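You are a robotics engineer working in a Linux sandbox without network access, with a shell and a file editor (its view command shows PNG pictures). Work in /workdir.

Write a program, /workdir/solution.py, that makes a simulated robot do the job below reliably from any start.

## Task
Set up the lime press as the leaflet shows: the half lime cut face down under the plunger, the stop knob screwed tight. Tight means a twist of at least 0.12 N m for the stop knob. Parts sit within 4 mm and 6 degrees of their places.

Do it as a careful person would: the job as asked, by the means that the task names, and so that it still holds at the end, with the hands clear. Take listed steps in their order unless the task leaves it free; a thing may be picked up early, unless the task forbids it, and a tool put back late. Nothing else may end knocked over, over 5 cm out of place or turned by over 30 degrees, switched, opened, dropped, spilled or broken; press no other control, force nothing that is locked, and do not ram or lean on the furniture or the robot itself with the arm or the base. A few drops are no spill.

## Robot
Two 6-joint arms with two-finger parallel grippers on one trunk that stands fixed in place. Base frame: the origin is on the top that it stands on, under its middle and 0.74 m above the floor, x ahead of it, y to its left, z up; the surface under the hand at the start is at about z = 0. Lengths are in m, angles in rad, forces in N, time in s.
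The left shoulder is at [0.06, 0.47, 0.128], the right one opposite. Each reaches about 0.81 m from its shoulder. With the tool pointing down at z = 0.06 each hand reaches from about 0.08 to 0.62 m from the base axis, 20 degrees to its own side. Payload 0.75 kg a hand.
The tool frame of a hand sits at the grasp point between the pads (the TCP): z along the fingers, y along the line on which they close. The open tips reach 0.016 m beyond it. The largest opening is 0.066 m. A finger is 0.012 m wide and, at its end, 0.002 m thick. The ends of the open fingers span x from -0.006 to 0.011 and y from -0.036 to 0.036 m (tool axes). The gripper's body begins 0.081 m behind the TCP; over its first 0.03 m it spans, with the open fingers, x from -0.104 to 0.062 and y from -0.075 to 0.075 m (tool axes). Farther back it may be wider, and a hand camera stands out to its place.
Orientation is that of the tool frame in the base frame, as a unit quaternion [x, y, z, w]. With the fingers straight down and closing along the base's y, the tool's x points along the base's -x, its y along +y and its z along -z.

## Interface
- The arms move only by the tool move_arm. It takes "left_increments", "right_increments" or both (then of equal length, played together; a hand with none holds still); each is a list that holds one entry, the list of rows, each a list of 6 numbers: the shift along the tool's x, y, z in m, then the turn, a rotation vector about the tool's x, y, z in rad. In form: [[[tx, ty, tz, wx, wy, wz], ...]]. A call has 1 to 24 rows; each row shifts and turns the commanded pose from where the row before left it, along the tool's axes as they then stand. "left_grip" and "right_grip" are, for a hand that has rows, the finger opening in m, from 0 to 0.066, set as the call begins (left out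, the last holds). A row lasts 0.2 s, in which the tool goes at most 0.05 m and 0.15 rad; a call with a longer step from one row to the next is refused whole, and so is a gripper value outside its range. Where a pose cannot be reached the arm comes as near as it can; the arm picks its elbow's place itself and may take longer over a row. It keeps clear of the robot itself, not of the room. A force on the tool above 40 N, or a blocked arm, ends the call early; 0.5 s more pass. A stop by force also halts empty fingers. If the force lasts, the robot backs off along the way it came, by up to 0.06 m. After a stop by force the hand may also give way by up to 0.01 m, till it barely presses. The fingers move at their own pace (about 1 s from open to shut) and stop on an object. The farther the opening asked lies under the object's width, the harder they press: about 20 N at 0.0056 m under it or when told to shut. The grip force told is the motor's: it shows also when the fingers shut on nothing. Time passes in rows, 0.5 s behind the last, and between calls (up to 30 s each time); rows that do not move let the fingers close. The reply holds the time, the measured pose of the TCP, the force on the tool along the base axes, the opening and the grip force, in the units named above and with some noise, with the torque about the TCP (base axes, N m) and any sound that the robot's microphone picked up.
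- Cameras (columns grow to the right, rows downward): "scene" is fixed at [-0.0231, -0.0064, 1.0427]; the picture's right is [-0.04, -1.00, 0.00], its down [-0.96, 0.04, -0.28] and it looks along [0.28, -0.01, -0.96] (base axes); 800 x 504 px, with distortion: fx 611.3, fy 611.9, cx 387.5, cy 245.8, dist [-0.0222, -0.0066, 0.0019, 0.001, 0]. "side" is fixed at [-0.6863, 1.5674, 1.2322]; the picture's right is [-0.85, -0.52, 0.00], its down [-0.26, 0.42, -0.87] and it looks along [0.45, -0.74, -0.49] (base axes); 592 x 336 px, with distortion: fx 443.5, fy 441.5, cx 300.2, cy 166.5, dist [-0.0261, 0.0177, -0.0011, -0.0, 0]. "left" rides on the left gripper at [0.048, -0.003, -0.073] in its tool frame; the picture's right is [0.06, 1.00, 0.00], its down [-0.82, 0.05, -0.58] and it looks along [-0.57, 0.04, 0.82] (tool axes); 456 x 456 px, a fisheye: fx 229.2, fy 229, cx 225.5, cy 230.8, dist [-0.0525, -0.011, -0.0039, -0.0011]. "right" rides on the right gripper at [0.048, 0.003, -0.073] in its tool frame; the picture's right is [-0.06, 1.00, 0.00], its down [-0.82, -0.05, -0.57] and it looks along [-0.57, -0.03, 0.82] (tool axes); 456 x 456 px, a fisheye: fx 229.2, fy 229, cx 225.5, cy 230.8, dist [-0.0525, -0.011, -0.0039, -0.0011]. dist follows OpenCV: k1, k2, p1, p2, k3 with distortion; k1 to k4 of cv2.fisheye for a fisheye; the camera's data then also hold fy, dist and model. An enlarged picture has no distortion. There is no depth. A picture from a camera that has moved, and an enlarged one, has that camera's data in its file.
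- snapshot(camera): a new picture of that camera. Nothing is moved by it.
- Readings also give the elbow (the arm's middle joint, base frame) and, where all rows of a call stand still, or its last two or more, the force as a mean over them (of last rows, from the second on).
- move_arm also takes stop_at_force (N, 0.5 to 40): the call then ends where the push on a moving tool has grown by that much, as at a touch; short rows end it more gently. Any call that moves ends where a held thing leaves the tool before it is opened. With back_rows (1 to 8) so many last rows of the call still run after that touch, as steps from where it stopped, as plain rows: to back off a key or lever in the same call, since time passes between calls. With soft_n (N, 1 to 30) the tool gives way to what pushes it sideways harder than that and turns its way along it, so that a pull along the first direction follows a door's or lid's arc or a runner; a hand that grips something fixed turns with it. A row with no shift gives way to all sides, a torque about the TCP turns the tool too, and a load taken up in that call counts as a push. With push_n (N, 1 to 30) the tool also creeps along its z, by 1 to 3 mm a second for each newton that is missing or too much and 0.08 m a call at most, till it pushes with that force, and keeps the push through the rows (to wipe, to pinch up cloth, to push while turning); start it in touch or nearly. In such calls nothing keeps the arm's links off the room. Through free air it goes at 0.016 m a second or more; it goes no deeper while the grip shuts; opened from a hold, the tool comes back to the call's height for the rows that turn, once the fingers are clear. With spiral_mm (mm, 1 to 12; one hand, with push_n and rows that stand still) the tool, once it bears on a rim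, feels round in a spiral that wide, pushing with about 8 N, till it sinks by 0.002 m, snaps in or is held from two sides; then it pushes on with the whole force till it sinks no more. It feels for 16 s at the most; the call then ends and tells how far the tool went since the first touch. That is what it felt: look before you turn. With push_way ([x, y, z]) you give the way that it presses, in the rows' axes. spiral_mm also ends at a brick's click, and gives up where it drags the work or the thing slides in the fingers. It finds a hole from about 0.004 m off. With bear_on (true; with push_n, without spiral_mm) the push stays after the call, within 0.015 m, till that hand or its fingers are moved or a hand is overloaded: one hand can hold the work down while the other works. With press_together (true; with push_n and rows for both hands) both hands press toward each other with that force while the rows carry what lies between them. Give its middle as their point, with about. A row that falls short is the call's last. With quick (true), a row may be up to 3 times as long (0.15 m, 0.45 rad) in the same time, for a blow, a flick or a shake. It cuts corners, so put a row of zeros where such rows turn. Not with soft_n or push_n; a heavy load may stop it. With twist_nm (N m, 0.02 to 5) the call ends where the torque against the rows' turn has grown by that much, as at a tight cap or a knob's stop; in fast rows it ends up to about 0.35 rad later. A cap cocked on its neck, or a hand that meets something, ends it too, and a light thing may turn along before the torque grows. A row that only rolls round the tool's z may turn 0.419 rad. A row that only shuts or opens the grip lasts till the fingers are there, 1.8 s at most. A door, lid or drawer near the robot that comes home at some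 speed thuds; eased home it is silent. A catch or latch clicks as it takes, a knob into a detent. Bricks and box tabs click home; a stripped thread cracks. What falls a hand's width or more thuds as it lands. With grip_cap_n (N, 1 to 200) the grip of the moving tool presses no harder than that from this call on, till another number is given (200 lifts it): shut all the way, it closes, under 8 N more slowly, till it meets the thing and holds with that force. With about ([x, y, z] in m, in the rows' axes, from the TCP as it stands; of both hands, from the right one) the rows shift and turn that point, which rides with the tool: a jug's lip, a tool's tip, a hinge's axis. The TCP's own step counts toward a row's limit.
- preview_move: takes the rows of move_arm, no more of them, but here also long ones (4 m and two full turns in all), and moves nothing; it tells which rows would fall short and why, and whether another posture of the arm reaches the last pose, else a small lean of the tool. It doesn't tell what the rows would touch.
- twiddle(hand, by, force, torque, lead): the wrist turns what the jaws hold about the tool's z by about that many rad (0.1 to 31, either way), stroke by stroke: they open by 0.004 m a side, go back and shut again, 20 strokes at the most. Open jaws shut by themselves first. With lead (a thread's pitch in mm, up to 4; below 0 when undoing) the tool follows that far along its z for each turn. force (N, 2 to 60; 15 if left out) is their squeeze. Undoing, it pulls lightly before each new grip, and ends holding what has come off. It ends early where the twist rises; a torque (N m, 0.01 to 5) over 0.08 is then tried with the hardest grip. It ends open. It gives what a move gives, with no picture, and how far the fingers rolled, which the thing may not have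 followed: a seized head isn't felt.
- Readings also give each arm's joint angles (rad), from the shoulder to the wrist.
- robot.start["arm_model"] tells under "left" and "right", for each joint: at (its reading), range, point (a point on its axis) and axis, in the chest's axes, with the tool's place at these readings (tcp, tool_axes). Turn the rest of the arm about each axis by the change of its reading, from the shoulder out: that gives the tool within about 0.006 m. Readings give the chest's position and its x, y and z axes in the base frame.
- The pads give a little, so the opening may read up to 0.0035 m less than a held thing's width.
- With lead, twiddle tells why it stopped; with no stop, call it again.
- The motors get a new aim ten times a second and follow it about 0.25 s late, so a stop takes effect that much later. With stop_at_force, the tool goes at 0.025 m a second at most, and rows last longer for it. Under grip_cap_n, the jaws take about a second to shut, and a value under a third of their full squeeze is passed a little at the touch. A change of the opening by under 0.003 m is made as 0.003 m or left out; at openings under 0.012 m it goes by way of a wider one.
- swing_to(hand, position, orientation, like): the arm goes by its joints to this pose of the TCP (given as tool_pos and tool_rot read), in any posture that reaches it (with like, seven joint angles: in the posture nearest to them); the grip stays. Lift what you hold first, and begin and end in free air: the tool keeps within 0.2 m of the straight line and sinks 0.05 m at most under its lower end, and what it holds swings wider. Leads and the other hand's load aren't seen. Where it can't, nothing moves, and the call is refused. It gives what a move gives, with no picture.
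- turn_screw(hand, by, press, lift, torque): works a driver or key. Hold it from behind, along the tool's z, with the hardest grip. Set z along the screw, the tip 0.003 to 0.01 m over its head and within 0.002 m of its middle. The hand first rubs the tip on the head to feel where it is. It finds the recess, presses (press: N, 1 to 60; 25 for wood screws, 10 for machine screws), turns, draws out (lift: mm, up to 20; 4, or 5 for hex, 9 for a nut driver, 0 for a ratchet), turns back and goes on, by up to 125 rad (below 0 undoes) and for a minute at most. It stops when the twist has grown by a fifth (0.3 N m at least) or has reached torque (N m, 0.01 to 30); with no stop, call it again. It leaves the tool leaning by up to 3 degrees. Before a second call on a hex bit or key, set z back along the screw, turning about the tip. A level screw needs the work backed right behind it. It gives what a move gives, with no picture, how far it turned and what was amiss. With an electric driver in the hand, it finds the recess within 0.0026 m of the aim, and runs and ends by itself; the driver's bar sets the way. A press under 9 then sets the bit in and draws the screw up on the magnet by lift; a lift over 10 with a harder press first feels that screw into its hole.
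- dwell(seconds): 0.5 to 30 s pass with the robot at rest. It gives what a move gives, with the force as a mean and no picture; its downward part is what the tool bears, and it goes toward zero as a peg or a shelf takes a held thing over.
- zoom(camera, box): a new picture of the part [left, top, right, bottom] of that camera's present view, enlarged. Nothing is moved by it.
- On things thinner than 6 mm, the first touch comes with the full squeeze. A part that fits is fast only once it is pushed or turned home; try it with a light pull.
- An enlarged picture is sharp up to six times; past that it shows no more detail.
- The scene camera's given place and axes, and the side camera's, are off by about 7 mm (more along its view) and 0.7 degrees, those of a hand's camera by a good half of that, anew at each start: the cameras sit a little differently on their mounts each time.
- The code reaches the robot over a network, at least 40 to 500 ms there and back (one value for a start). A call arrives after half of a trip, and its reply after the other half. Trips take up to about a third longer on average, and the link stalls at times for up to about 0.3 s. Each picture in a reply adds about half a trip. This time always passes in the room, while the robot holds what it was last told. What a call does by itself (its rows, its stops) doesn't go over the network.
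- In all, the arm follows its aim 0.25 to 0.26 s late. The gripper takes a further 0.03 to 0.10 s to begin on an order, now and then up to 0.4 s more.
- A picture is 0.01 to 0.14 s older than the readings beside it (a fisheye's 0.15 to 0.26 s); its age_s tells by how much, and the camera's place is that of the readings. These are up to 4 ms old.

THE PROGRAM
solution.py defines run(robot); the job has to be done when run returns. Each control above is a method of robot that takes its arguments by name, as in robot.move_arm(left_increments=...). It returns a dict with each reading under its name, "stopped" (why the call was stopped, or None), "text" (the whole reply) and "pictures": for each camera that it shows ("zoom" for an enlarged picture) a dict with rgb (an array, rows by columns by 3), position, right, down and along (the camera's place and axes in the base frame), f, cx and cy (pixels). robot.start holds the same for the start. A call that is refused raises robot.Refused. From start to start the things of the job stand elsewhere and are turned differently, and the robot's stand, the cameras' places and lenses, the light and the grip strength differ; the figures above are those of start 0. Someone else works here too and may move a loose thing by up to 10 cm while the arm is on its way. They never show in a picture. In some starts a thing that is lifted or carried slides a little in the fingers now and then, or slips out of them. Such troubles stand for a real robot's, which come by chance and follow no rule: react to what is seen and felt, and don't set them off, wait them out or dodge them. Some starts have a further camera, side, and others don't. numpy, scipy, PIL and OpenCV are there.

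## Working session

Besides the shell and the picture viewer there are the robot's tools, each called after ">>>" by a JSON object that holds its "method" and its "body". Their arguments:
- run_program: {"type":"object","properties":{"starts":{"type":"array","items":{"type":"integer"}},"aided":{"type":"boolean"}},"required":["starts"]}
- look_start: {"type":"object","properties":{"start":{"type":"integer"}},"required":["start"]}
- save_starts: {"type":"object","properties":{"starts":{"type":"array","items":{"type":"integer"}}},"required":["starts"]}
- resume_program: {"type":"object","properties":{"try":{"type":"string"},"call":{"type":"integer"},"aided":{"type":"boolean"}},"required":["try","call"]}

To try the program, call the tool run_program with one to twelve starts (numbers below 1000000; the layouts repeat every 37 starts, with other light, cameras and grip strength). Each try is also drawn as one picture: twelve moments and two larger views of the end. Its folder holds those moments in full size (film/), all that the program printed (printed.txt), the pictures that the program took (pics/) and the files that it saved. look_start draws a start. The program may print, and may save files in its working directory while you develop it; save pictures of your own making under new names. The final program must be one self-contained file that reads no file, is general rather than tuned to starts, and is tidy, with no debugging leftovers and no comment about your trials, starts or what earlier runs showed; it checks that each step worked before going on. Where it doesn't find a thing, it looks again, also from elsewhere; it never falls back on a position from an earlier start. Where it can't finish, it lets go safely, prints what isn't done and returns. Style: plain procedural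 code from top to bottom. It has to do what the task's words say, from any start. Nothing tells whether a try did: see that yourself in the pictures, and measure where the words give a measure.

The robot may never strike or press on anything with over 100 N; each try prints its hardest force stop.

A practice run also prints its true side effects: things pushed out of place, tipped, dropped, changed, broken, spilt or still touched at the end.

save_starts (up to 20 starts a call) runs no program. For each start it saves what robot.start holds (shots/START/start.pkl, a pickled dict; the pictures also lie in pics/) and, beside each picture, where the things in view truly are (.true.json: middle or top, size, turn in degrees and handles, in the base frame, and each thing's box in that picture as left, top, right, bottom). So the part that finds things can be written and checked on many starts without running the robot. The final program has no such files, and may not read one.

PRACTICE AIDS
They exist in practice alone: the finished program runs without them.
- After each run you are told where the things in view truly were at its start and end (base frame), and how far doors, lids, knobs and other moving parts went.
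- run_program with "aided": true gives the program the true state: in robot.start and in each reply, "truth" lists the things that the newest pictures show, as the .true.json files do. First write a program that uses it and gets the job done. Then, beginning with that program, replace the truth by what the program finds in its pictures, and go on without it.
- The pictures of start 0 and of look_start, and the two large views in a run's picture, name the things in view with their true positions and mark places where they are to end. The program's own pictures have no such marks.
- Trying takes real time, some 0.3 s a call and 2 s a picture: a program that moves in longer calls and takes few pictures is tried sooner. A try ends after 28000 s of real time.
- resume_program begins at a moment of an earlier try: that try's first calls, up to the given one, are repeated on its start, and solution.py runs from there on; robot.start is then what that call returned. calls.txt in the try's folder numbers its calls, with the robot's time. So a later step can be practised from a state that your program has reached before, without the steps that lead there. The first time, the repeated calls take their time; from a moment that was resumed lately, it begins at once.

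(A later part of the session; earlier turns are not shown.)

```bash
cd /workdir; sed -n 1,620p solution.py
```

```text
"""Sets up the lime press: glass, collar, strainer, half lime, plunger bar, then the stop knob screwed tight.

Things are found by colour and located by fitting their outlines to the pictures. One Kalman filter joins what
the cameras tell of the things and of the arms' own errors. Each step is checked by eye, and done again if need be.
"""
import numpy as np
import cv2
from scipy.spatial.transform import Rotation

MM = 0.001
DEG = np.pi / 180
UP = np.array([0.0, 0.0, 1.0])


# ---------------------------------------------------------------- poses

def unit(v):
    return v / np.maximum(np.linalg.norm(v, axis=-1, keepdims=True), 1e-12)


def rot_x(a):
    return np.array([[1, 0, 0], [0, np.cos(a), -np.sin(a)], [0, np.sin(a), np.cos(a)]])


def rot_y(a):
    return np.array([[np.cos(a), 0, np.sin(a)], [0, 1, 0], [-np.sin(a), 0, np.cos(a)]])


def rot_z(a):
    return np.array([[np.cos(a), -np.sin(a), 0], [np.sin(a), np.cos(a), 0], [0, 0, 1]])


def rot_of(vector):
    return cv2.Rodrigues(np.array(vector, float))[0]


def vector_of(rot):
    return Rotation.from_matrix(rot).as_rotvec()


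def pose_of(point=(0, 0, 0), rot=np.eye(3)):
    pose = np.eye(4)
    pose[:3, :3] = rot
    pose[:3, 3] = point
    return pose


def inverse(pose):
    return pose_of(-pose[:3, :3].T @ pose[:3, 3], pose[:3, :3].T)


def carry(pose, points):
    return np.asarray(points, float) @ pose[:3, :3].T + pose[:3, 3]


def nudged(pose, step):
    """The pose shifted by step[:3] and turned about its own origin by step[3:], in the outer axes."""
    return pose_of(pose[:3, 3] + step[:3], rot_of(step[3:]) @ pose[:3, :3])


def shifted(pose, shift):
    return pose_of(pose[:3, 3] + shift, pose[:3, :3])


def gap(goal, pose):
    """The step that nudges pose onto goal."""
    return np.r_[goal[:3, 3] - pose[:3, 3], vector_of(goal[:3, :3] @ pose[:3, :3].T)]


def angle_between(a, b):
    return np.arccos(np.clip(unit(a) @ unit(b), -1, 1))


def turn_onto(a, b):
    """The least rotation that takes direction a to direction b."""
    return rot_of(unit(np.cross(a, b)) * angle_between(a, b))


def heading(v):
    return np.arctan2(v[1], v[0])


# ---------------------------------------------------------------- the arms' geometry

SHOULDER = {"left": np.array([0.06, 0.47, 0.128]), "right": np.array([0.06, -0.47, 0.128])}
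READ_SIGNS = {"left": np.array([-1, 1, 1, -1, 1, -1]), "right": np.ones(6)}
UPPER_ARM = np.array([0.0595, 0, 0.3])
FOREARM = 0.3
HAND_LENGTH = 0.1998
STRETCH = 0.6005
JOINT_LOW = np.array([-2.0, -1.6, 0.55, -2.6, 0.3, -2.95])
JOINT_HIGH = np.array([2.0, 1.15, 2.75, 2.6, 2.15, 2.95])


def links_at(hand, q):
    """The elbow, the wrist, the six joint axes and the tool's pose."""
    upper = rot_z(q[0]) @ rot_y(q[1])
    fore = upper @ rot_y(q[2])
    rolled = fore @ rot_z(q[3])
    rot = rolled @ rot_y(q[4]) @ rot_z(q[5])
    elbow = SHOULDER[hand] + upper @ UPPER_ARM
    wrist = elbow + FOREARM * fore[:, 2]
    axes = np.array([UP, upper[:, 1], upper[:, 1], fore[:, 2], rolled[:, 1], rot[:, 2]])
    return elbow, wrist, axes, pose_of(wrist + HAND_LENGTH * rot[:, 2], rot)


def tool_at(hand, q):
    return links_at(hand, q)[3]


def jacobian(hand, q):
    elbow, wrist, axes, tool = links_at(hand, q)
    pivots = np.array([SHOULDER[hand], SHOULDER[hand], elbow, wrist, wrist, wrist])
    return np.c_[np.cross(axes, tool[:3, 3] - pivots), axes].T


def joints_at(hand, tool):
    """The joint angles for a tool pose, elbow up; out of reach, those of the nearly stretched arm."""
    span = tool[:3, 3] - HAND_LENGTH * tool[:3, 2] - SHOULDER[hand]
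    upper, bend = np.linalg.norm(UPPER_ARM), np.arctan2(UPPER_ARM[0], UPPER_ARM[2])
    far = min(np.linalg.norm(span), STRETCH)
    at_shoulder = np.arccos(np.clip((upper**2 + far**2 - FOREARM**2) / (2 * upper * far), -1, 1))
    at_elbow = np.arccos(np.clip((upper**2 + FOREARM**2 - far**2) / (2 * upper * FOREARM), -1, 1))
    swing, lean, fold = heading(span), angle_between(span, UP) - at_shoulder - bend, np.pi - at_elbow + bend
    rest = (rot_z(swing) @ rot_y(lean + fold)).T @ tool[:3, :3]
    return np.array([swing, lean, fold, heading(rest[:, 2]), np.arccos(np.clip(rest[2, 2], -1, 1)),
                     np.arctan2(rest[2, 1], -rest[2, 0])])


def joint_room(q):
    return np.minimum(q - JOINT_LOW, JOINT_HIGH - q)


def pointing(azimuth, tilt):
    """The tool's axes with the fingers leaning from straight down toward the azimuth, the camera under them."""
    return rot_z(azimuth) @ rot_y(np.pi - tilt)


# ---------------------------------------------------------------- outlines

def turned(profile, soft=(), x=0.0):
    """A solid of revolution. The profile (radius, height in mm) runs up the outside; soft corners show no crease."""
    corners = np.array(profile, float) * MM
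    raster = np.zeros((800, 160), np.uint8)
    cv2.fillPoly(raster, [np.round(corners / (0.25 * MM) * 16 + [0, 64]).astype(np.int32)], 1, shift=4)
    raster = cv2.erode(raster, np.ones((3, 3), np.uint8), borderType=cv2.BORDER_REPLICATE)
    sharp = np.array([i not in soft for i in range(len(corners))])
    low, high = corners[:, 1].min(), corners[:, 1].max()
    return {"corners": corners, "sharp": sharp, "at": np.array([x * MM, 0, 0]), "raster": raster > 0,
            "middle": np.array([x * MM, 0, (low + high) / 2]), "size": np.hypot(corners[:, 0].max(), (high - low) / 2)}


def slab(half_x, half_y, bottom, top, rounding):
    """A box with rounded edges, in mm."""
    middle, half = np.array([0, 0, (bottom + top) / 2]) * MM, np.array([half_x, half_y, (top - bottom) / 2]) * MM
    return {"at": middle, "rounding": rounding * MM, "half": half - rounding * MM,
            "middle": middle, "size": np.linalg.norm(half)}


def inside(piece, points):
    p = points - piece["at"]
    if "half" in piece:
        return np.linalg.norm(np.maximum(np.abs(p) - piece["half"], 0), axis=-1) < piece["rounding"] - 0.25 * MM
    col = np.clip(np.hypot(p[..., 0], p[..., 1]) / (0.25 * MM) + 0.5, 0, 159).astype(int)
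    row = np.clip(p[..., 2] / (0.25 * MM) + 4.5, 0, 799).astype(int)
    return piece["raster"][row, col]


def along_line(a, b, spacing):
    count = max(1, int(np.linalg.norm(b - a) / spacing))
    share = (np.arange(count)[:, None] + 0.5) / count
    return a + share * (b - a), np.tile(unit(b - a), (count, 1))


def turned_outline(piece, eye, spacing):
    corners, found = piece["corners"], []
    sides = np.diff(corners, axis=0)
    normals = unit(np.c_[sides[:, 1], -sides[:, 0]])
    reach, bearing = np.hypot(eye[0], eye[1]), heading(eye)
    for i, (radius, height) in enumerate(corners):
        if radius == 0:
            continue
        count = max(12, int(2 * np.pi * radius / spacing))
        turn = bearing + (np.arange(count) + 0.5) * 2 * np.pi / count
        toward = np.c_[reach * np.cos(turn - bearing) - radius, np.full(count, eye[2] - height)]
        before, after = toward @ normals[i - 1] > 0, toward @ normals[i % len(normals)] > 0
        turn = turn[(before | after) if piece["sharp"][i] else (before != after)]
        found.append((np.c_[radius * np.cos(turn), radius * np.sin(turn), np.full(len(turn), height)],
                      np.c_[-np.sin(turn), np.cos(turn), np.zeros(len(turn))]))
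    for (r0, z0), (r1, z1), (out, up) in zip(corners, corners[1:], normals):
        cosine = (out * r0 - up * (eye[2] - z0)) / (out * reach) if out > 0.05 else 2
        for turn in (bearing + np.arccos(cosine) * np.array([-1, 1]) if abs(cosine) < 1 else ()):
            way = np.array([np.cos(turn), np.sin(turn), 0])
            found.append(along_line(r0 * way + z0 * UP, r1 * way + z1 * UP, spacing))
    return found


def slab_outline(piece, eye, spacing):
    found = []
    for axis in range(3):
        way = np.eye(3)[axis]
        for signs in ((1, 1), (1, -1), (-1, 1), (-1, -1)):
            middle = np.insert(np.array(signs, float), axis, 0) * piece["half"]
            for normal in (unit(np.cross(way, eye - middle)) * s for s in (1, -1)):
                if np.all(normal * middle >= 0):
                    centre, half = middle + normal * piece["rounding"], way * piece["half"]
                    found.append(along_line(centre - half, centre + half, spacing))
    return found


def outline(shape, eye, spacing):
    """Points and tangents of the edges of a shape that face the eye (all in the shape's frame)."""
    found = [(np.zeros((0, 3)),) * 2] + shape.get("marks", [])
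    for piece in shape.get("pieces", ()):
        edges = (slab_outline if "half" in piece else turned_outline)(piece, eye - piece["at"], spacing)
        found += [(points + piece["at"], tangents) for points, tangents in edges]
    return [np.concatenate(column) for column in zip(*found)]


def hidden(points, eye, blockers):
    """Which points lie behind one of the blockers, each a shape with its pose."""
    steps = np.r_[0.7, 1.2, 2, 3, np.arange(4.5, 60, 2), np.arange(60, 220, 4)] * MM
    behind = np.zeros(len(points), bool)
    for shape, pose in blockers:
        local = carry(inverse(pose), points)
        ways = unit(carry(inverse(pose), eye) - local)
        for piece in () if shape.get("clear") else shape.get("pieces", ()):
            along = np.sum((piece["middle"] - local) * ways, axis=1, keepdims=True)
            near = ~behind & (np.linalg.norm(local + along * ways - piece["middle"], axis=1) < piece["size"])
            lengths = np.maximum(along[near] - piece["size"], 0) + steps[steps < 2 * piece["size"]]
            behind[near] = inside(piece, local[near, None] + ways[near, None] * lengths[..., None]).any(axis=1)
    return behind


# ---------------------------------------------------------------- pictures

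def camera_pose(picture):
    axes = np.column_stack([picture["right"], picture["down"], picture["along"]])
    return pose_of(picture["position"], Rotation.from_matrix(axes).as_matrix())


def view_of(picture, pose):
    """A picture with the pose of its camera, and its brightness and two colour contrasts."""
    view = dict(picture, pose=pose, blockers=[])
    red, green, blue = cv2.GaussianBlur(picture["rgb"].astype(np.float32), (0, 0), 0.9).transpose(2, 0, 1)
    view["tones"] = np.dstack([(red + green + blue) / 3 + 25, 2.0 * (green - red), 1.0 * (green - blue)])
    view["open"] = np.ones(red.shape, np.uint8)
    if picture.get("model") == "fisheye":
        rows, cols = np.indices(red.shape)
        view["open"][np.hypot(cols - picture["cx"], rows - picture["cy"]) > 0.47 * red.shape[1]] = 0
    return view


def project(view, points):
    p = carry(inverse(view["pose"]), points)
    x, y, z = p[..., 0], p[..., 1], p[..., 2]
    k = view.get("dist")
    if view.get("model") == "fisheye":
        radius = np.maximum(np.hypot(x, y), 1e-9)
        a = np.arctan2(radius, z)
        scale = a * (1 + k[0] * a**2 + k[1] * a**4 + k[2] * a**6 + k[3] * a**8) / radius
        x, y = x * scale, y * scale
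    else:
        x, y = x / np.maximum(z, 1e-4), y / np.maximum(z, 1e-4)
        if k is not None:
            rr = np.minimum(x * x + y * y, 2.0)
            scale = 1 + k[0] * rr + k[1] * rr**2 + k[4] * rr**3
            x, y = (x * scale + 2 * k[2] * x * y + k[3] * (rr + 2 * x * x),
                    y * scale + 2 * k[3] * x * y + k[2] * (rr + 2 * y * y))
    return np.stack([view["cx"] + view["f"] * x, view["cy"] + view.get("fy", view["f"]) * y], axis=-1)


def sampled(image, pixels):
    pixels = pixels.astype(np.float32)
    return cv2.remap(image, pixels[..., 0], pixels[..., 1], cv2.INTER_LINEAR, borderMode=cv2.BORDER_REPLICATE)


def in_sight(view, pixels):
    rows, cols = view["open"].shape
    col, row = np.moveaxis(np.round(np.clip(pixels, -1, 5000)).astype(int), -1, 0)
    within = (col >= 3) & (col < cols - 3) & (row >= 3) & (row < rows - 3)
    return within & (view["open"][np.clip(row, 0, rows - 1), np.clip(col, 0, cols - 1)] > 0)


def cover(view, points, margin=1.0 * MM):
    """Marks the part of a view behind the hull of these points as hidden."""
    local = carry(inverse(view["pose"]), points)
    points = points[local[:, 2] > 5 * MM]
    if len(points) > 2:
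        hull = cv2.convexHull(np.clip(project(view, points), -20000, 20000).astype(np.int32))
        cv2.fillConvexPoly(view["open"], hull, 0)
        width = 2 * margin * view["f"] / np.linalg.norm(local, axis=1).mean()
        cv2.polylines(view["open"], [hull], True, 0, max(1, int(width)))


# ---------------------------------------------------------------- fitting a shape to edges

def trace(view, shape, pose):
    """The shape's edges in a view: pixels, normals, and how a nudge of the pose moves each along its normal."""
    eye = carry(inverse(pose), view["pose"][:3, 3])
    spacing = max(1.0 * MM, 4 * np.linalg.norm(eye) / view["f"])
    points, tangents = outline(shape, eye, spacing)
    points, tangents = carry(pose, points), tangents @ pose[:3, :3].T
    shown = ~hidden(points, view["pose"][:3, 3], [(shape, pose)] + view["blockers"])
    points, tangents = points[shown], tangents[shown]
    pixels = project(view, points)
    slopes = np.stack([project(view, points + 1e-5 * way) - pixels for way in np.eye(3)], axis=-1) / 1e-5
    along = np.einsum("nij,nj->ni", slopes, tangents)
    keep = in_sight(view, pixels) & (np.linalg.norm(along, axis=1) > 0.25 * np.linalg.norm(slopes, axis=(1, 2)))
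    normals = unit(along[keep])[:, ::-1] * [1, -1]
    shift = np.einsum("ni,nij->nj", normals, slopes[keep])
    return pixels[keep], normals, np.c_[shift, np.cross(points[keep] - pose[:3, 3], shift)]


def crossings(view, pixels, normals, reach, faint):
    """Offsets and strengths (0 to 1) of the picture's edges along each normal."""
    offsets = np.arange(-reach - 2, reach + 3)
    line = pixels[:, None] + offsets[:, None] * normals[:, None]
    side = normals[:, None, ::-1] * [1, -1]
    tones = sum(sampled(view["tones"], line + s * side) for s in (-2, -1, 0, 1, 2)) / 5
    slope = np.linalg.norm(tones[:, 2:] - tones[:, :-2], axis=2) / 2
    before, here, after = slope[:, :-2], slope[:, 1:-1], slope[:, 2:]
    peak = (here > before) & (here >= after)
    places = offsets[2:-2] + np.where(peak, 0.5 * (after - before) / np.maximum(2 * here - before - after, 1e-9), 0)
    return places, peak * here**3 / (here**3 + (faint * tones[:, 2:-2, 0])**3)


def edge_maps(view, shrink, faint):
    """Edge strength for eight directions in a shrunk picture."""
    tones = cv2.resize(view["tones"], None, fx=1 / shrink, fy=1 / shrink, interpolation=cv2.INTER_AREA)
    tones = cv2.GaussianBlur(tones, (0, 0), 0.7)
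    gx, gy = cv2.Sobel(tones, -1, 1, 0, scale=1 / 8), cv2.Sobel(tones, -1, 0, 1, scale=1 / 8)
    whole = np.sum(gx * gx + gy * gy, axis=2) + 1e-9
    maps = []
    for a in np.arange(8) * np.pi / 8:
        part = np.sum((gx * np.cos(a) + gy * np.sin(a))**2, axis=2)
        strength = ((part / whole)**3 * part / (part + (faint * tones[..., 0])**2)).astype(np.float32)
        maps.append(cv2.GaussianBlur(strength, (0, 0), 0.8) - 0.7 * cv2.GaussianBlur(strength, (0, 0), 4))
    return np.array(maps)


def first_guesses(view, shape, expected, doubt, tries):
    """Poses drawn from the doubt, each shifted across the line of sight to where its outline best covers edges."""
    pixels = trace(view, shape, expected)[0]
    if len(pixels) < 12:
        return []
    across = view["pose"][:3, :2]
    slopes = (project(view, expected[:3, 3] + 1e-4 * across.T) - project(view, expected[:3, 3])).T / 1e-4
    shrink = max(1.0, np.ptp(pixels, axis=0).max() / 70)
    spread = np.sqrt(np.linalg.eigvalsh(slopes @ across.T @ doubt[:3, :3] @ across @ slopes.T)[-1])
    steps = int(min(2.5 * spread / shrink + 2, 45))
    maps = np.pad(edge_maps(view, shrink, 2 * shape.get("faint", 0.015)), [(0, 0)] + [(steps + 2, steps + 2)] * 2)
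    draws = np.random.default_rng(0).multivariate_normal(np.zeros(6), doubt, tries)
    draws[0] = 0
    draws[:, :3] -= 0.6 * draws[:, :3] @ across @ across.T
    found = []
    for seed in (nudged(expected, draw) for draw in draws):
        spots, normals, _ = trace(view, shape, seed)
        ways = np.round(np.arctan2(normals[:, 1], normals[:, 0]) / (np.pi / 8)).astype(int) % 8
        score = np.zeros((2 * steps + 1, 2 * steps + 1), np.float32)
        for way, (col, row) in zip(ways, np.round((spots + 0.5) / shrink + 1.5).astype(int)):
            score += maps[way, row:row + 2 * steps + 1, col:col + 2 * steps + 1]
        peaks = np.argwhere(score == cv2.dilate(score, np.ones((5, 5))))
        for row, col in peaks[np.argsort(-score[tuple(peaks.T)])[:2]]:
            shift = across @ np.linalg.solve(slopes, np.array([col - steps, row - steps]) * shrink)
            found.append((score[row, col] / max(len(spots), len(pixels)), shifted(seed, shift)))
    return [pose for _, pose in sorted(found, key=lambda pair: -pair[0])[:2 + tries // 6]]


def match_holes(view, holes, expected):
    """Finds a flat pattern of holes, which begins with the middle one and the six round it, among the dark spots
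    near its expected place. Gives the poses that could look like this."""
    plane = np.dstack([*np.mgrid[-150:150, -150:150] * 0.3 * MM, np.full((300, 300), holes[0, 2])])
    light = np.log(sampled(view["tones"], project(view, carry(expected, plane)))[..., 0])
    dark = cv2.GaussianBlur(light, (0, 0), 8) - cv2.GaussianBlur(light, (0, 0), 3)
    dots, best = plane[(dark == cv2.dilate(dark, np.ones((13, 13)))) & (dark > 0.02)], (0.55 * len(holes),)
    for middle in dots if len(dots) > 20 else ():
        six = dots[np.argsort(np.linalg.norm(dots - middle, axis=1))[1:7]]
        hits, found = np.arange(7), np.array([middle] + sorted(six, key=lambda dot: heading(dot - middle)))
        for _ in range(3):
            apart = np.linalg.norm((holes @ np.linalg.lstsq(holes[hits], found, rcond=None)[0])[:, None] - dots, axis=2)
            hits = np.flatnonzero(apart.min(axis=1) < 2 * MM)
            found = dots[apart[hits].argmin(axis=1)]
        score = np.exp(-(apart.min(axis=1) / (1.5 * MM))**2).sum() - len(hits) + len(np.unique(found, axis=0))
        if score > best[0]:
            best = score, hits, carry(inverse(view["pose"]) @ expected, found)
    if len(best) == 1:
        return []
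    _, hits, rays = best
    _, turns, shifts, _ = cv2.solvePnPGeneric(holes[hits] - holes[0], rays[:, :2] / rays[:, 2:], np.eye(3), None,
                                              flags=cv2.SOLVEPNP_IPPE)
    return [view["pose"] @ pose_of(shift.ravel(), rot_of(turn)) @ pose_of(-holes[0])
            for turn, shift in zip(turns, shifts)]


def refine(views, shape, pose, expected, trust, widths):
    """Pulls the outline onto the edges, narrowing the band it looks in. Gives the pose, the share of the
    outline that lies on edges and the information matrix of the pose."""
    share, information = 0.0, trust
    for width in widths:
        bands = []
        for view in views:
            pixels, normals, slopes = trace(view, shape, pose)
            if len(pixels):
                bands.append((slopes, *crossings(view, pixels, normals, int(3 * width + 2), shape.get("faint", 0.015))))
        if sum(len(band[0]) for band in bands) < 12:
            return pose, 0.0, trust
        slopes, places, strengths = (np.concatenate(column) for column in zip(*bands))
        step, pull = np.zeros(6), gap(expected, pose)
        for _ in range(6):
            weights = strengths * np.exp(-0.5 * ((places - (slopes @ step)[:, None]) / width)**2)
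            total = weights.sum(axis=1)
            aims = (weights * places).sum(axis=1) / (total + 1e-9)
            belief = total / (total + 0.15) / (10 * width**2)
            information = trust + slopes.T @ (slopes * belief[:, None])
            step = np.linalg.solve(information, slopes.T @ (belief * aims) + trust @ pull)
        pose, share = nudged(pose, step), weights.max(axis=1).mean()
    return pose, share, information


def doubt_of(shift, turn):
    """The covariance of a pose from the spreads (one number or three each) of its place and its turn."""
    return np.diag(np.r_[np.broadcast_to(shift, 3), np.broadcast_to(turn, 3)]**2)


def fit(views, shape, expected, doubt, tries=0):
    """The best fit of a shape near the expected pose, searched for from so many seeds in the first view."""
    trust, rough = np.linalg.inv(doubt), []
    for pose in match_holes(views[0], shape["holes"], expected) if "holes" in shape else ():
        spin = pose_of(rot=rot_z(heading(turn_onto(pose[:3, 2], expected[:3, 2]) @ pose[:3, 0] @ expected[:3, :3])))
        edges = [(hole + 1.55 * MM * way, np.cross(UP, way)) for hole in carry(spin, shape["holes"])
                 for way in (rot_z(a * np.pi / 2)[:, 0] for a in range(4))]
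        pierced = dict(shape, marks=[np.array(edges).transpose(1, 0, 2)])
        rough.append((*refine(views, pierced, pose @ inverse(spin), expected, trust, (1.2, 1.2))[:2], pierced))
    if not any(share > 0.7 for _, share, _ in rough):
        for pose in [expected] + (first_guesses(views[0], shape, expected, doubt, tries) if tries else []):
            rough.append((*refine(views, shape, pose, expected, trust, (5, 3, 2, 1.4))[:2], shape))
    marks = [share - 0.002 * gap(expected, pose) @ trust @ gap(expected, pose) for pose, share, _ in rough]
    pose, _, shape = rough[np.argmax(marks)]
    return refine(views, shape, pose, expected, trust, (1.2, 1.0))


def support(view, shape, expected, doubt, tries):
    """How much of the best fit's outline speaks for it rather than against it, and that fit's pose."""
    pose, share, _ = fit([view], shape, expected, doubt, tries)
    return (share - 0.4) * len(trace(view, shape, pose)[0]), pose


# ---------------------------------------------------------------- the parts (mm, from the middle of the underside)

POST_X = 65.2 * MM
POST = [(0, 16.5), (8.8, 16.5), (8.8, 22.6), (5, 22.6)]
SLEEVE = [(5.9, 0), (12, 0), (12, 29.4), (5.9, 29.4), (5.9, 0)]
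DOME = [(22.3 * np.cos(a), 2.5 + 22.8 * np.sin(a)) for a in np.arange(0, 90, 10) * DEG]
HOLES = np.array([rot_z(a)[:, 0] * 6.53 * ring + 14.4 * UP
                  for ring in range(4) for a in np.arange(0, 360, 60 / max(ring, 0.1)) * DEG]) * MM
PITH = np.array([(rot_z(a)[:, 0] * 18.6 * MM, rot_z(a)[:, 1]) for a in np.arange(0, 360, 5) * DEG]).transpose(1, 0, 2)
SHAPES = {
    "base": {"pieces": [
        slab(87.5, 57.5, 0.4, 16.5, 3.2),
        turned([(0, 15.5), (32.2, 15.5), (32.2, 16.5), (32.2, 23.7), (28.2, 23.7), (26.2, 21.6), (26.2, 16.5),
                (0, 16.5)], soft=(1,)),
        turned(POST + [(5, 176), (2.5, 180), (0, 180)], soft=(3, 4), x=-65.2),
        turned(POST + [(5, 170), (3.8, 172), (2.95, 172), (2.95, 181.4), (2, 183), (0, 183)], soft=(3, 4, 6, 7),
               x=65.2)]},
    "glass": {"clear": True, "faint": 0.006,
              "pieces": [turned([(0, 0), (25.3, 0), (26, 60), (23, 60), (22.1, 6.3), (0, 6.3)])]},
    "collar": {"pieces": [turned([(12, 0), (19.6, 0), (22.7, 3.8), (22.7, 7), (29, 7), (29, 22), (25.4, 22),
                                  (24.5, 21), (24.5, 12), (12, 3), (12, 0)], soft=(2, 3))]},
    "strainer": {"pieces": [turned([(0, 0), (20.5, 0), (24.3, 3.8), (24.3, 7.2), (29, 7.2), (29, 18), (25.9, 18),
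                                    (25.9, 13.2), (0, 13.2)], soft=(2, 3))], "holes": HOLES},
    "lime": {"pieces": [turned([(0, 0), (22.3, 0)] + DOME + [(0, 25.3)], soft=range(2, 13))], "marks": [PITH]},
    "bar": {"pieces": [
        slab(56.7, 10.7, 16.2, 29.3, 2), turned(SLEEVE, x=65), turned(SLEEVE, x=-65),
        turned([(0, 0), (22, 0), (22, 8.1), (19.1, 12.2), (10, 18), (10, 41), (19.8, 46), (19.8, 57), (17.5, 60),
                (0, 64)], soft=range(2, 10))]},
    "knob": {"pieces": [turned([(0, 0), (9, 0), (9, 14), (12.9, 14), (13.87, 15), (13.87, 25), (11.2, 27.5), (0, 27.9)],
                               soft=range(3, 8))]},
    "board": {"pieces": [slab(130, 110, 0, 10, 1)]},
}
POST_TIPS = [{"pieces": [turned([(5, 16)] + top, soft=range(7))], "faint": 0.03} for top in (
    [(5, 20), (3.8, 22), (2.95, 22), (2.95, 31.4), (2, 33), (0, 33)], [(5, 26), (2.5, 30), (0, 30)])]

FINGER_EDGES = np.array([[(4.5, -0.6, 16), (-4.6, 0.5, 16)], [(-2.5, 0.1, 14.2), (-23.9, 6, -45)],
                         [(8.5, 2.5, 14.8), (14.6, 14.9, -15)]]) * MM
FINGER_HULL = np.array([(7, -0.8, 16.5), (-6, 0.5, 16.5), (-2, 0, 16), (8.5, 2, 16.5), (-28, 7, -56), (30, 5, -56),
                        (22, 27, -44), (38, 10, -55), (38, 60, -55), (-28, 45, -70)]) * MM


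def at_fingers(points, width):
    """Points of one finger, given from its pad, for both fingers at this opening (tool frame)."""
    return [(points + [0, width / 2, 0]) * [1, side, 1] for side in (1, -1)]


# ---------------------------------------------------------------- what is known: one Kalman filter
# It holds each arm's joint offsets, the slack that these leave at the hand, the scene camera and the things.

BLOCKS = ["left", "left slack", "right", "right slack", "scene"] + list(SHAPES)
SLACK = doubt_of(1.2 * MM, 0.3 * DEG)
ON_TABLE = doubt_of((8 * MM, 8 * MM, 0.1 * MM), (0.03 * DEG, 0.03 * DEG, 4 * DEG))
belief = {}
spread = np.zeros((6 * len(BLOCKS), 6 * len(BLOCKS)))
arms = {}
now = {}


def block(name):
    return slice(6 * BLOCKS.index(name), 6 * BLOCKS.index(name) + 6)


def believe(name, value, doubt):
    """Starts anew with one block."""
    belief[name] = value
    spread[block(name), :] = spread[:, block(name)] = 0
    spread[block(name), block(name)] = doubt


def loosen(name, doubt):
    spread[block(name), block(name)] += doubt


def tie(name, links):
    """Lets a block share the doubt of links @ state."""
    mix = np.eye(len(spread))
    mix[block(name)] += links
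    spread[:] = mix @ spread @ mix.T


def forget_slack(hand, distance):
    """The slack changes as the arm moves on."""
    kept, name = np.exp(-distance / 0.25), hand + " slack"
    belief[name] *= kept
    spread[block(name), :] *= kept
    spread[:, block(name)] *= kept
    loosen(name, (1 - kept**2) * SLACK)


def learn(links, step, before, after):
    """Takes in that links @ state is off by step, and is now known with the doubt after instead of before."""
    gain = spread @ links.T @ np.linalg.inv(before)
    spread[:] += gain @ (after - before) @ gain.T
    for name, value in belief.items():
        change = gain[block(name)] @ step
        belief[name] = nudged(value, change) if value.ndim == 2 else value + change


def joints(hand):
    """The joint readings, made finer with the reading of the tool's place."""
    q = np.array(now["reading"][hand + "_joint angles"])[[0, 1, 3, 4, 5, 6]] * READ_SIGNS[hand]
    miss = now["reading"][hand + "_tool_pos"] - tool_at(hand, q)[:3, 3]
    return q + np.linalg.pinv(jacobian(hand, q)[:3]) @ miss


def true_tool(hand, q=None):
    return nudged(tool_at(hand, (joints(hand) if q is None else q) + belief[hand]), belief[hand + " slack"])


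def joints_for(hand, tool):
    """The joint readings at which the tool truly has this pose."""
    return joints_at(hand, nudged(tool, -belief[hand + " slack"])) - belief[hand]


def opening(hand):
    return now["reading"][hand + "_gripper_width"]


def true_camera(camera):
    return belief["scene"] if camera == "scene" else true_tool(camera) @ arms[camera]["mount"]


def links_of(camera, name):
    """How the state moves a thing as this camera sees it."""
    pivot = belief["scene"] if camera == "scene" else true_tool(camera)
    lever = -np.eye(6)
    lever[:3, 3:] = np.cross(pivot[:3, 3] - belief[name][:3, 3], np.eye(3))
    links = np.zeros((6, len(spread)))
    links[:, block(name)] = np.eye(6)
    if camera == "scene":
        links[:, block("scene")] = lever
    else:
        links[:, block(camera)] = lever @ jacobian(camera, joints(camera) + belief[camera])
        links[:, block(camera + " slack")] = lever
    return links


def begin(robot):
    """Sets up the filter, and finds where each hand's camera sits from the fingers in its first picture."""
    now.clear()
    belief.clear()
    now.update(robot=robot, reading=robot.start, room=[], placed=[])
    believe("scene", camera_pose(robot.start["pictures"]["scene"]), doubt_of((5 * MM, 5 * MM, 9 * MM), 0.6 * DEG))
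    offsets = np.diag([0.8, 1.2, 1.8, 4.5, 1.8, 4.0]) * DEG
    offsets[0, 3] = -0.39 * offsets[3, 3]
    for hand in SHOULDER:
        believe(hand, np.zeros(6), offsets @ offsets.T)
        believe(hand + " slack", np.zeros(6), SLACK)
        picture = robot.start["pictures"].get(hand) or robot.snapshot(camera=hand)["pictures"][hand]
        mount = inverse(true_tool(hand)) @ camera_pose(picture)
        edges = np.concatenate(at_fingers(FINGER_EDGES, opening(hand)))
        fingers = {"marks": [along_line(a, b, 1.5 * MM) for a, b in edges], "faint": 0.05}
        seen = fit([view_of(picture, mount)], fingers, np.eye(4), doubt_of(5 * MM, 0.3 * DEG), 30)[0]
        arms[hand] = {"mount": inverse(seen) @ mount, "command": joints(hand), "trim": np.zeros(6), "adrift": False,
                      "held": None, "missed": []}


# ---------------------------------------------------------------- moving

def friction_band(hand, q):
    """How far each joint's command has to lead before it turns backward, and forward."""
    reach = np.linalg.norm((links_at(hand, q)[1] - SHOULDER[hand])[:2])
    return -np.array([3.5, 2 + 52 * reach, 14, 2, 4, 2.5]) / 1000, np.array([3.5, 0, 0, 2, 4, 2.5]) / 1000


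def steps_between(hand, a, b, pace):
    """Joint angles from a (left out) to b, at most pace apart at the tool."""
    way = gap(tool_at(hand, b), tool_at(hand, a))
    count = int(max(np.linalg.norm(way[:3]), 0.3 * np.linalg.norm(b - a), 0.3 * np.linalg.norm(way[3:])) / pace) + 1
    return list(np.linspace(a, b, count + 1)[1:])
```

>>> {"method": "run_program", "body": {"starts": [512,513,514,515,516,517,518,519,520,521,522,523]}}

```text
start 512: the program ran to its end; ended at 1273 s after 643 calls; force stops 0; side effects: none; picture: runs/063_start512/film.png
truly, at the start (base frame, m): lime press base middle [0.197, 0.036, 0.092], turned 49.0 degrees; juice glass middle [0.133, -0.242, 0.035], turned -3.0 degrees; drip collar middle [0.257, -0.317, 0.021], turned 65.0 degrees; pip strainer middle [0.177, -0.145, 0.019], turned -135.0 degrees; half lime middle [0.234, -0.429, 0.013], turned -70.0 degrees; plunger bar middle [0.363, -0.159, 0.042], turned 81.0 degrees; stop knob middle [0.268, -0.224, 0.024], turned -148.0 degrees; press board middle [0.266, -0.237, 0.005], turned -83.0 degrees; lime press leaflet middle [0.536, 0.112, 0.133], turned -87.0 degrees
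truly, at the end (base frame, m): lime press base middle [0.197, 0.036, 0.092], turned 49.0 degrees; juice glass middle [0.197, 0.036, 0.048], turned -119.0 degrees; drip collar middle [0.196, 0.035, 0.082], turned 175.0 degrees; pip strainer middle [0.196, 0.036, 0.095], turned -84.0 degrees; half lime middle [0.196, 0.036, 0.112], turned -147.0 degrees; plunger bar middle [0.197, 0.035, 0.157], turned 49.0 degrees; stop knob middle [0.24, 0.085, 0.186], turned -87.0 degrees; press board middle [0.266, -0.236, 0.005], turned -83.0 degrees

start 513: the program ran to its end; ended at 1232 s after 584 calls; force stops 0; side effects: none; picture: runs/063_start513/film.png
truly, at the start (base frame, m): lime press base middle [0.247, 0.012, 0.092], turned 31.0 degrees; juice glass middle [0.254, -0.148, 0.036], turned 176.0 degrees; drip collar middle [0.433, -0.099, 0.011], turned 28.0 degrees; pip strainer middle [0.342, -0.427, 0.017], turned 146.0 degrees; half lime middle [0.176, -0.15, 0.013], turned -133.0 degrees; plunger bar middle [0.482, -0.287, 0.038], turned 138.0 degrees; stop knob middle [0.37, -0.319, 0.024], turned -144.0 degrees; press board middle [0.343, -0.29, 0.005], turned -88.0 degrees; lime press leaflet middle [0.595, 0.026, 0.133], turned -90.0 degrees
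truly, at the end (base frame, m): lime press base middle [0.247, 0.012, 0.092], turned 31.0 degrees; juice glass middle [0.246, 0.013, 0.048], turned 174.0 degrees; drip collar middle [0.245, 0.014, 0.082], turned 160.0 degrees; pip strainer middle [0.245, 0.014, 0.095], turned -125.0 degrees; half lime middle [0.246, 0.013, 0.112], turned -114.0 degrees; plunger bar middle [0.248, 0.013, 0.157], turned 31.0 degrees; stop knob middle [0.303, 0.046, 0.186], turned -77.0 degrees; press board middle [0.343, -0.29, 0.005], turned -88.0 degrees

start 514: the program ran to its end; ended at 1094 s after 570 calls; force stops 0; side effects: none; picture: runs/063_start514/film.png
truly, at the start (base frame, m): lime press base middle [0.193, 0.031, 0.092], turned -135.0 degrees; juice glass middle [0.138, -0.148, 0.03], turned 72.0 degrees; drip collar middle [0.175, -0.275, 0.016], turned -59.0 degrees; pip strainer middle [0.297, -0.386, 0.019], turned -163.0 degrees; half lime middle [0.346, -0.058, 0.013], turned -57.0 degrees; plunger bar middle [0.434, -0.289, 0.04], turned -24.0 degrees; stop knob middle [0.272, -0.251, 0.024], turned 36.0 degrees; press board middle [0.304, -0.269, 0.005], turned -87.0 degrees; lime press leaflet middle [0.55, 0.104, 0.133], turned -90.0 degrees
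truly, at the end (base frame, m): lime press base middle [0.188, 0.031, 0.092], turned -131.0 degrees; juice glass middle [0.189, 0.03, 0.048], turned -165.0 degrees; drip collar middle [0.189, 0.029, 0.082], turned -104.0 degrees; pip strainer middle [0.19, 0.029, 0.095], turned -107.0 degrees; half lime middle [0.188, 0.03, 0.112], turned -123.0 degrees; plunger bar middle [0.188, 0.031, 0.157], turned -131.0 degrees; stop knob middle [0.145, -0.018, 0.186], turned 120.0 degrees; press board middle [0.304, -0.269, 0.005], turned -87.0 degrees

start 515: the program ran to its end; ended at 1116 s after 560 calls; force stops 0; side effects: none; picture: runs/063_start515/film.png
truly, at the start (base frame, m): lime press base middle [0.291, 0.093, 0.092], turned -87.0 degrees; juice glass middle [0.187, -0.113, 0.04], turned -76.0 degrees; drip collar middle [0.394, -0.083, 0.021], turned -158.0 degrees; pip strainer middle [0.263, -0.386, 0.009], turned 163.0 degrees; half lime middle [0.181, -0.015, 0.013], turned -14.0 degrees; plunger bar middle [0.444, -0.214, 0.04], turned -2.0 degrees; stop knob middle [0.322, -0.201, 0.024], turned 135.0 degrees; press board middle [0.31, -0.205, 0.005], turned -80.0 degrees; lime press leaflet middle [0.595, 0.166, 0.133], turned -96.0 degrees
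truly, at the end (base frame, m): lime press base middle [0.285, 0.091, 0.092], turned -91.0 degrees; juice glass middle [0.285, 0.09, 0.048], turned -95.0 degrees; drip collar middle [0.286, 0.09, 0.082], turned -166.0 degrees; pip strainer middle [0.286, 0.09, 0.095], turned -114.0 degrees; half lime middle [0.286, 0.09, 0.112], turned 62.0 degrees; plunger bar middle [0.285, 0.091, 0.157], turned 89.0 degrees; stop knob middle [0.284, 0.026, 0.186], turned 107.0 degrees; press board middle [0.31, -0.205, 0.005], turned -80.0 degrees

start 516: the program ran to its end; ended at 1292 s after 583 calls; force stops 0; side effects: none; picture: runs/063_start516/film.png
truly, at the start (base frame, m): lime press base middle [0.291, 0.084, 0.092], turned -92.0 degrees; juice glass middle [0.181, -0.158, 0.03], turned -65.0 degrees; drip collar middle [0.397, -0.111, 0.021], turned 60.0 degrees; pip strainer middle [0.168, -0.06, 0.009], turned 97.0 degrees; half lime middle [0.24, -0.33, 0.018], turned 152.0 degrees; plunger bar middle [0.485, -0.248, 0.038], turned 5.0 degrees; stop knob middle [0.358, -0.202, 0.024], turned -112.0 degrees; lime press leaflet middle [0.585, 0.141, 0.133], turned -90.0 degrees; press board middle [0.344, -0.184, 0.005], turned -93.0 degrees
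truly, at the end (base frame, m): lime press base middle [0.281, 0.082, 0.092], turned -99.0 degrees; juice glass middle [0.281, 0.081, 0.048], turned -75.0 degrees; drip collar middle [0.282, 0.081, 0.082], turned 69.0 degrees; pip strainer middle [0.282, 0.082, 0.095], turned 46.0 degrees; half lime middle [0.282, 0.081, 0.112], turned 12.0 degrees; plunger bar middle [0.28, 0.082, 0.157], turned 81.0 degrees; stop knob middle [0.271, 0.017, 0.186], turned -138.0 degrees

start 517: the program ran to its end; ended at 1045 s after 539 calls; force stops 0; side effects: none; picture: runs/063_start517/film.png
truly, at the start (base frame, m): lime press base middle [0.265, 0.083, 0.092], turned 40.0 degrees; juice glass middle [0.292, -0.283, 0.04], turned -96.0 degrees; drip collar middle [0.209, -0.176, 0.011], turned -10.0 degrees; pip strainer middle [0.222, -0.363, 0.009], turned 0.0 degrees; half lime middle [0.262, -0.07, 0.023], turned -177.0 degrees; plunger bar middle [0.486, -0.198, 0.038], turned 59.0 degrees; stop knob middle [0.363, -0.209, 0.024], turned -29.0 degrees; press board middle [0.35, -0.191, 0.005], turned -91.0 degrees; lime press leaflet middle [0.585, 0.168, 0.133], turned -93.0 degrees
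truly, at the end (base frame, m): lime press base middle [0.265, 0.083, 0.092], turned 40.0 degrees; juice glass middle [0.264, 0.084, 0.048], turned 83.0 degrees; drip collar middle [0.264, 0.085, 0.082], turned 120.0 degrees; pip strainer middle [0.264, 0.086, 0.095], turned -8.0 degrees; half lime middle [0.265, 0.085, 0.112], turned -160.0 degrees; plunger bar middle [0.264, 0.083, 0.157], turned 40.0 degrees; stop knob middle [0.314, 0.125, 0.186], turned 47.0 degrees; press board middle [0.35, -0.191, 0.005], turned -90.0 degrees

start 518: the program ran to its end; ended at 1142 s after 561 calls; force stops 0; side effects: none; picture: runs/063_start518/film.png
truly, at the start (base frame, m): lime press base middle [0.293, 0.067, 0.092], turned -179.0 degrees; juice glass middle [0.244, -0.386, 0.03], turned 170.0 degrees; drip collar middle [0.202, -0.191, 0.012], turned 78.0 degrees; pip strainer middle [0.439, -0.089, 0.019], turned 27.0 degrees; half lime middle [0.313, -0.122, 0.023], turned 68.0 degrees; plunger bar middle [0.505, -0.23, 0.037], turned -37.0 degrees; stop knob middle [0.346, -0.21, 0.024], turned 38.0 degrees; press board middle [0.333, -0.208, 0.005], turned -91.0 degrees; lime press leaflet middle [0.607, 0.155, 0.133], turned -90.0 degrees
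truly, at the end (base frame, m): lime press base middle [0.293, 0.067, 0.092], turned -179.0 degrees; juice glass middle [0.294, 0.068, 0.048], turned -13.0 degrees; drip collar middle [0.294, 0.069, 0.082], turned 169.0 degrees; pip strainer middle [0.295, 0.069, 0.095], turned 76.0 degrees; half lime middle [0.295, 0.071, 0.112], turned 152.0 degrees; plunger bar middle [0.292, 0.067, 0.157], turned 1.0 degrees; stop knob middle [0.228, 0.067, 0.186], turned 82.0 degrees; press board middle [0.334, -0.207, 0.005], turned -92.0 degrees

start 519: the program ran to its end; ended at 1167 s after 601 calls; force stops 0; side effects: none; picture: runs/063_start519/film.png
truly, at the start (base frame, m): lime press base middle [0.3, 0.058, 0.092], turned 89.0 degrees; juice glass middle [0.242, -0.425, 0.03], turned -120.0 degrees; drip collar middle [0.388, -0.363, 0.017], turned -159.0 degrees; pip strainer middle [0.217, -0.274, 0.019], turned -7.0 degrees; half lime middle [0.299, -0.155, 0.023], turned -85.0 degrees; plunger bar middle [0.42, -0.141, 0.042], turned 67.0 degrees; stop knob middle [0.334, -0.261, 0.024], turned 85.0 degrees; press board middle [0.326, -0.215, 0.005], turned -95.0 degrees; lime press leaflet middle [0.602, 0.094, 0.133], turned -92.0 degrees
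truly, at the end (base frame, m): lime press base middle [0.3, 0.058, 0.092], turned 88.0 degrees; juice glass middle [0.3, 0.057, 0.048], turned -17.0 degrees; drip collar middle [0.3, 0.058, 0.082], turned -61.0 degrees; pip strainer middle [0.301, 0.059, 0.095], turned 131.0 degrees; half lime middle [0.302, 0.059, 0.112], turned -31.0 degrees; plunger bar middle [0.3, 0.057, 0.157], turned 88.0 degrees; stop knob middle [0.301, 0.123, 0.186], turned 60.0 degrees; press board middle [0.326, -0.216, 0.005], turned -95.0 degrees

start 520: the program ran to its end; ended at 1176 s after 550 calls; force stops 0; side effects: none; picture: runs/063_start520/film.png
truly, at the start (base frame, m): lime press base middle [0.334, 0.015, 0.092], turned 38.0 degrees; juice glass middle [0.211, -0.333, 0.03], turned 121.0 degrees; drip collar middle [0.249, -0.478, 0.011], turned -99.0 degrees; pip strainer middle [0.458, -0.263, 0.019], turned -169.0 degrees; half lime middle [0.265, -0.206, 0.023], turned -161.0 degrees; plunger bar middle [0.481, -0.397, 0.032], turned 88.0 degrees; stop knob middle [0.305, -0.329, 0.024], turned 142.0 degrees; press board middle [0.354, -0.283, 0.005], turned -92.0 degrees
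truly, at the end (base frame, m): lime press base middle [0.334, 0.017, 0.092], turned 39.0 degrees; juice glass middle [0.333, 0.017, 0.048], turned 179.0 degrees; drip collar middle [0.334, 0.016, 0.082], turned -110.0 degrees; pip strainer middle [0.334, 0.016, 0.095], turned 92.0 degrees; half lime middle [0.333, 0.018, 0.112], turned -72.0 degrees; plunger bar middle [0.334, 0.017, 0.157], turned 40.0 degrees; stop knob middle [0.384, 0.059, 0.186], turned -125.0 degrees; press board middle [0.353, -0.283, 0.005], turned -93.0 degrees

start 521: the program ran to its end; ended at 1046 s after 495 calls; force stops 0; side effects: none; picture: runs/063_start521/film.png
truly, at the start (base frame, m): lime press base middle [0.33, 0.038, 0.092], turned -33.0 degrees; juice glass middle [0.19, -0.107, 0.03], turned 7.0 degrees; drip collar middle [0.328, -0.358, 0.021], turned 114.0 degrees; pip strainer middle [0.234, -0.428, 0.009], turned 19.0 degrees; half lime middle [0.191, -0.26, 0.013], turned -178.0 degrees; plunger bar middle [0.403, -0.172, 0.042], turned 180.0 degrees; stop knob middle [0.374, -0.275, 0.024], turned 54.0 degrees; press board middle [0.345, -0.271, 0.005], turned -92.0 degrees
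truly, at the end (base frame, m): lime press base middle [0.329, 0.024, 0.092], turned -42.0 degrees; juice glass middle [0.329, 0.023, 0.048], turned 43.0 degrees; drip collar middle [0.329, 0.024, 0.082], turned 34.0 degrees; pip strainer middle [0.329, 0.024, 0.095], turned 127.0 degrees; half lime middle [0.33, 0.023, 0.112], turned -57.0 degrees; plunger bar middle [0.329, 0.023, 0.157], turned 138.0 degrees; stop knob middle [0.377, -0.02, 0.186], turned 17.0 degrees; press board middle [0.345, -0.271, 0.005], turned -92.0 degrees

start 522: the program ran to its end; ended at 1152 s after 532 calls; force stops 0; side effects: none; picture: runs/063_start522/film.png
truly, at the start (base frame, m): lime press base middle [0.206, -0.048, 0.092], turned 21.0 degrees; juice glass middle [0.372, -0.179, 0.035], turned 64.0 degrees; drip collar middle [0.193, -0.325, 0.021], turned -162.0 degrees; pip strainer middle [0.259, -0.522, 0.009], turned 178.0 degrees; half lime middle [0.341, -0.417, 0.023], turned -91.0 degrees; plunger bar middle [0.449, -0.4, 0.036], turned -106.0 degrees; stop knob middle [0.318, -0.329, 0.024], turned -112.0 degrees; press board middle [0.301, -0.339, 0.005], turned -87.0 degrees
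truly, at the end (base frame, m): lime press base middle [0.214, -0.057, 0.092], turned 12.0 degrees; juice glass middle [0.214, -0.058, 0.048], turned 149.0 degrees; drip collar middle [0.214, -0.057, 0.082], turned 149.0 degrees; pip strainer middle [0.214, -0.057, 0.095], turned -145.0 degrees; half lime middle [0.215, -0.056, 0.112], turned 28.0 degrees; plunger bar middle [0.215, -0.057, 0.157], turned -168.0 degrees; stop knob middle [0.278, -0.044, 0.186], turned -54.0 degrees; press board middle [0.3, -0.339, 0.005], turned -87.0 degrees

start 523: the program ran to its end; ended at 1092 s after 550 calls; force stops 0; side effects: none; picture: runs/063_start523/film.png
truly, at the start (base frame, m): lime press base middle [0.259, -0.041, 0.092], turned 107.0 degrees; juice glass middle [0.286, -0.409, 0.04], turned 170.0 degrees; drip collar middle [0.385, -0.404, 0.021], turned -85.0 degrees; pip strainer middle [0.194, -0.385, 0.01], turned 16.0 degrees; half lime middle [0.26, -0.204, 0.023], turned 89.0 degrees; plunger bar middle [0.463, -0.305, 0.04], turned 11.0 degrees; stop knob middle [0.34, -0.34, 0.024], turned 89.0 degrees; press board middle [0.329, -0.295, 0.005], turned -91.0 degrees
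truly, at the end (base frame, m): lime press base middle [0.259, -0.04, 0.092], turned 107.0 degrees; juice glass middle [0.259, -0.041, 0.048], turned -83.0 degrees; drip collar middle [0.26, -0.042, 0.082], turned -33.0 degrees; pip strainer middle [0.259, -0.041, 0.095], turned -34.0 degrees; half lime middle [0.26, -0.042, 0.112], turned 39.0 degrees; plunger bar middle [0.259, -0.041, 0.157], turned 107.0 degrees; stop knob middle [0.24, 0.022, 0.186], turned 80.0 degrees; press board middle [0.329, -0.295, 0.005], turned -91.0 degrees
```

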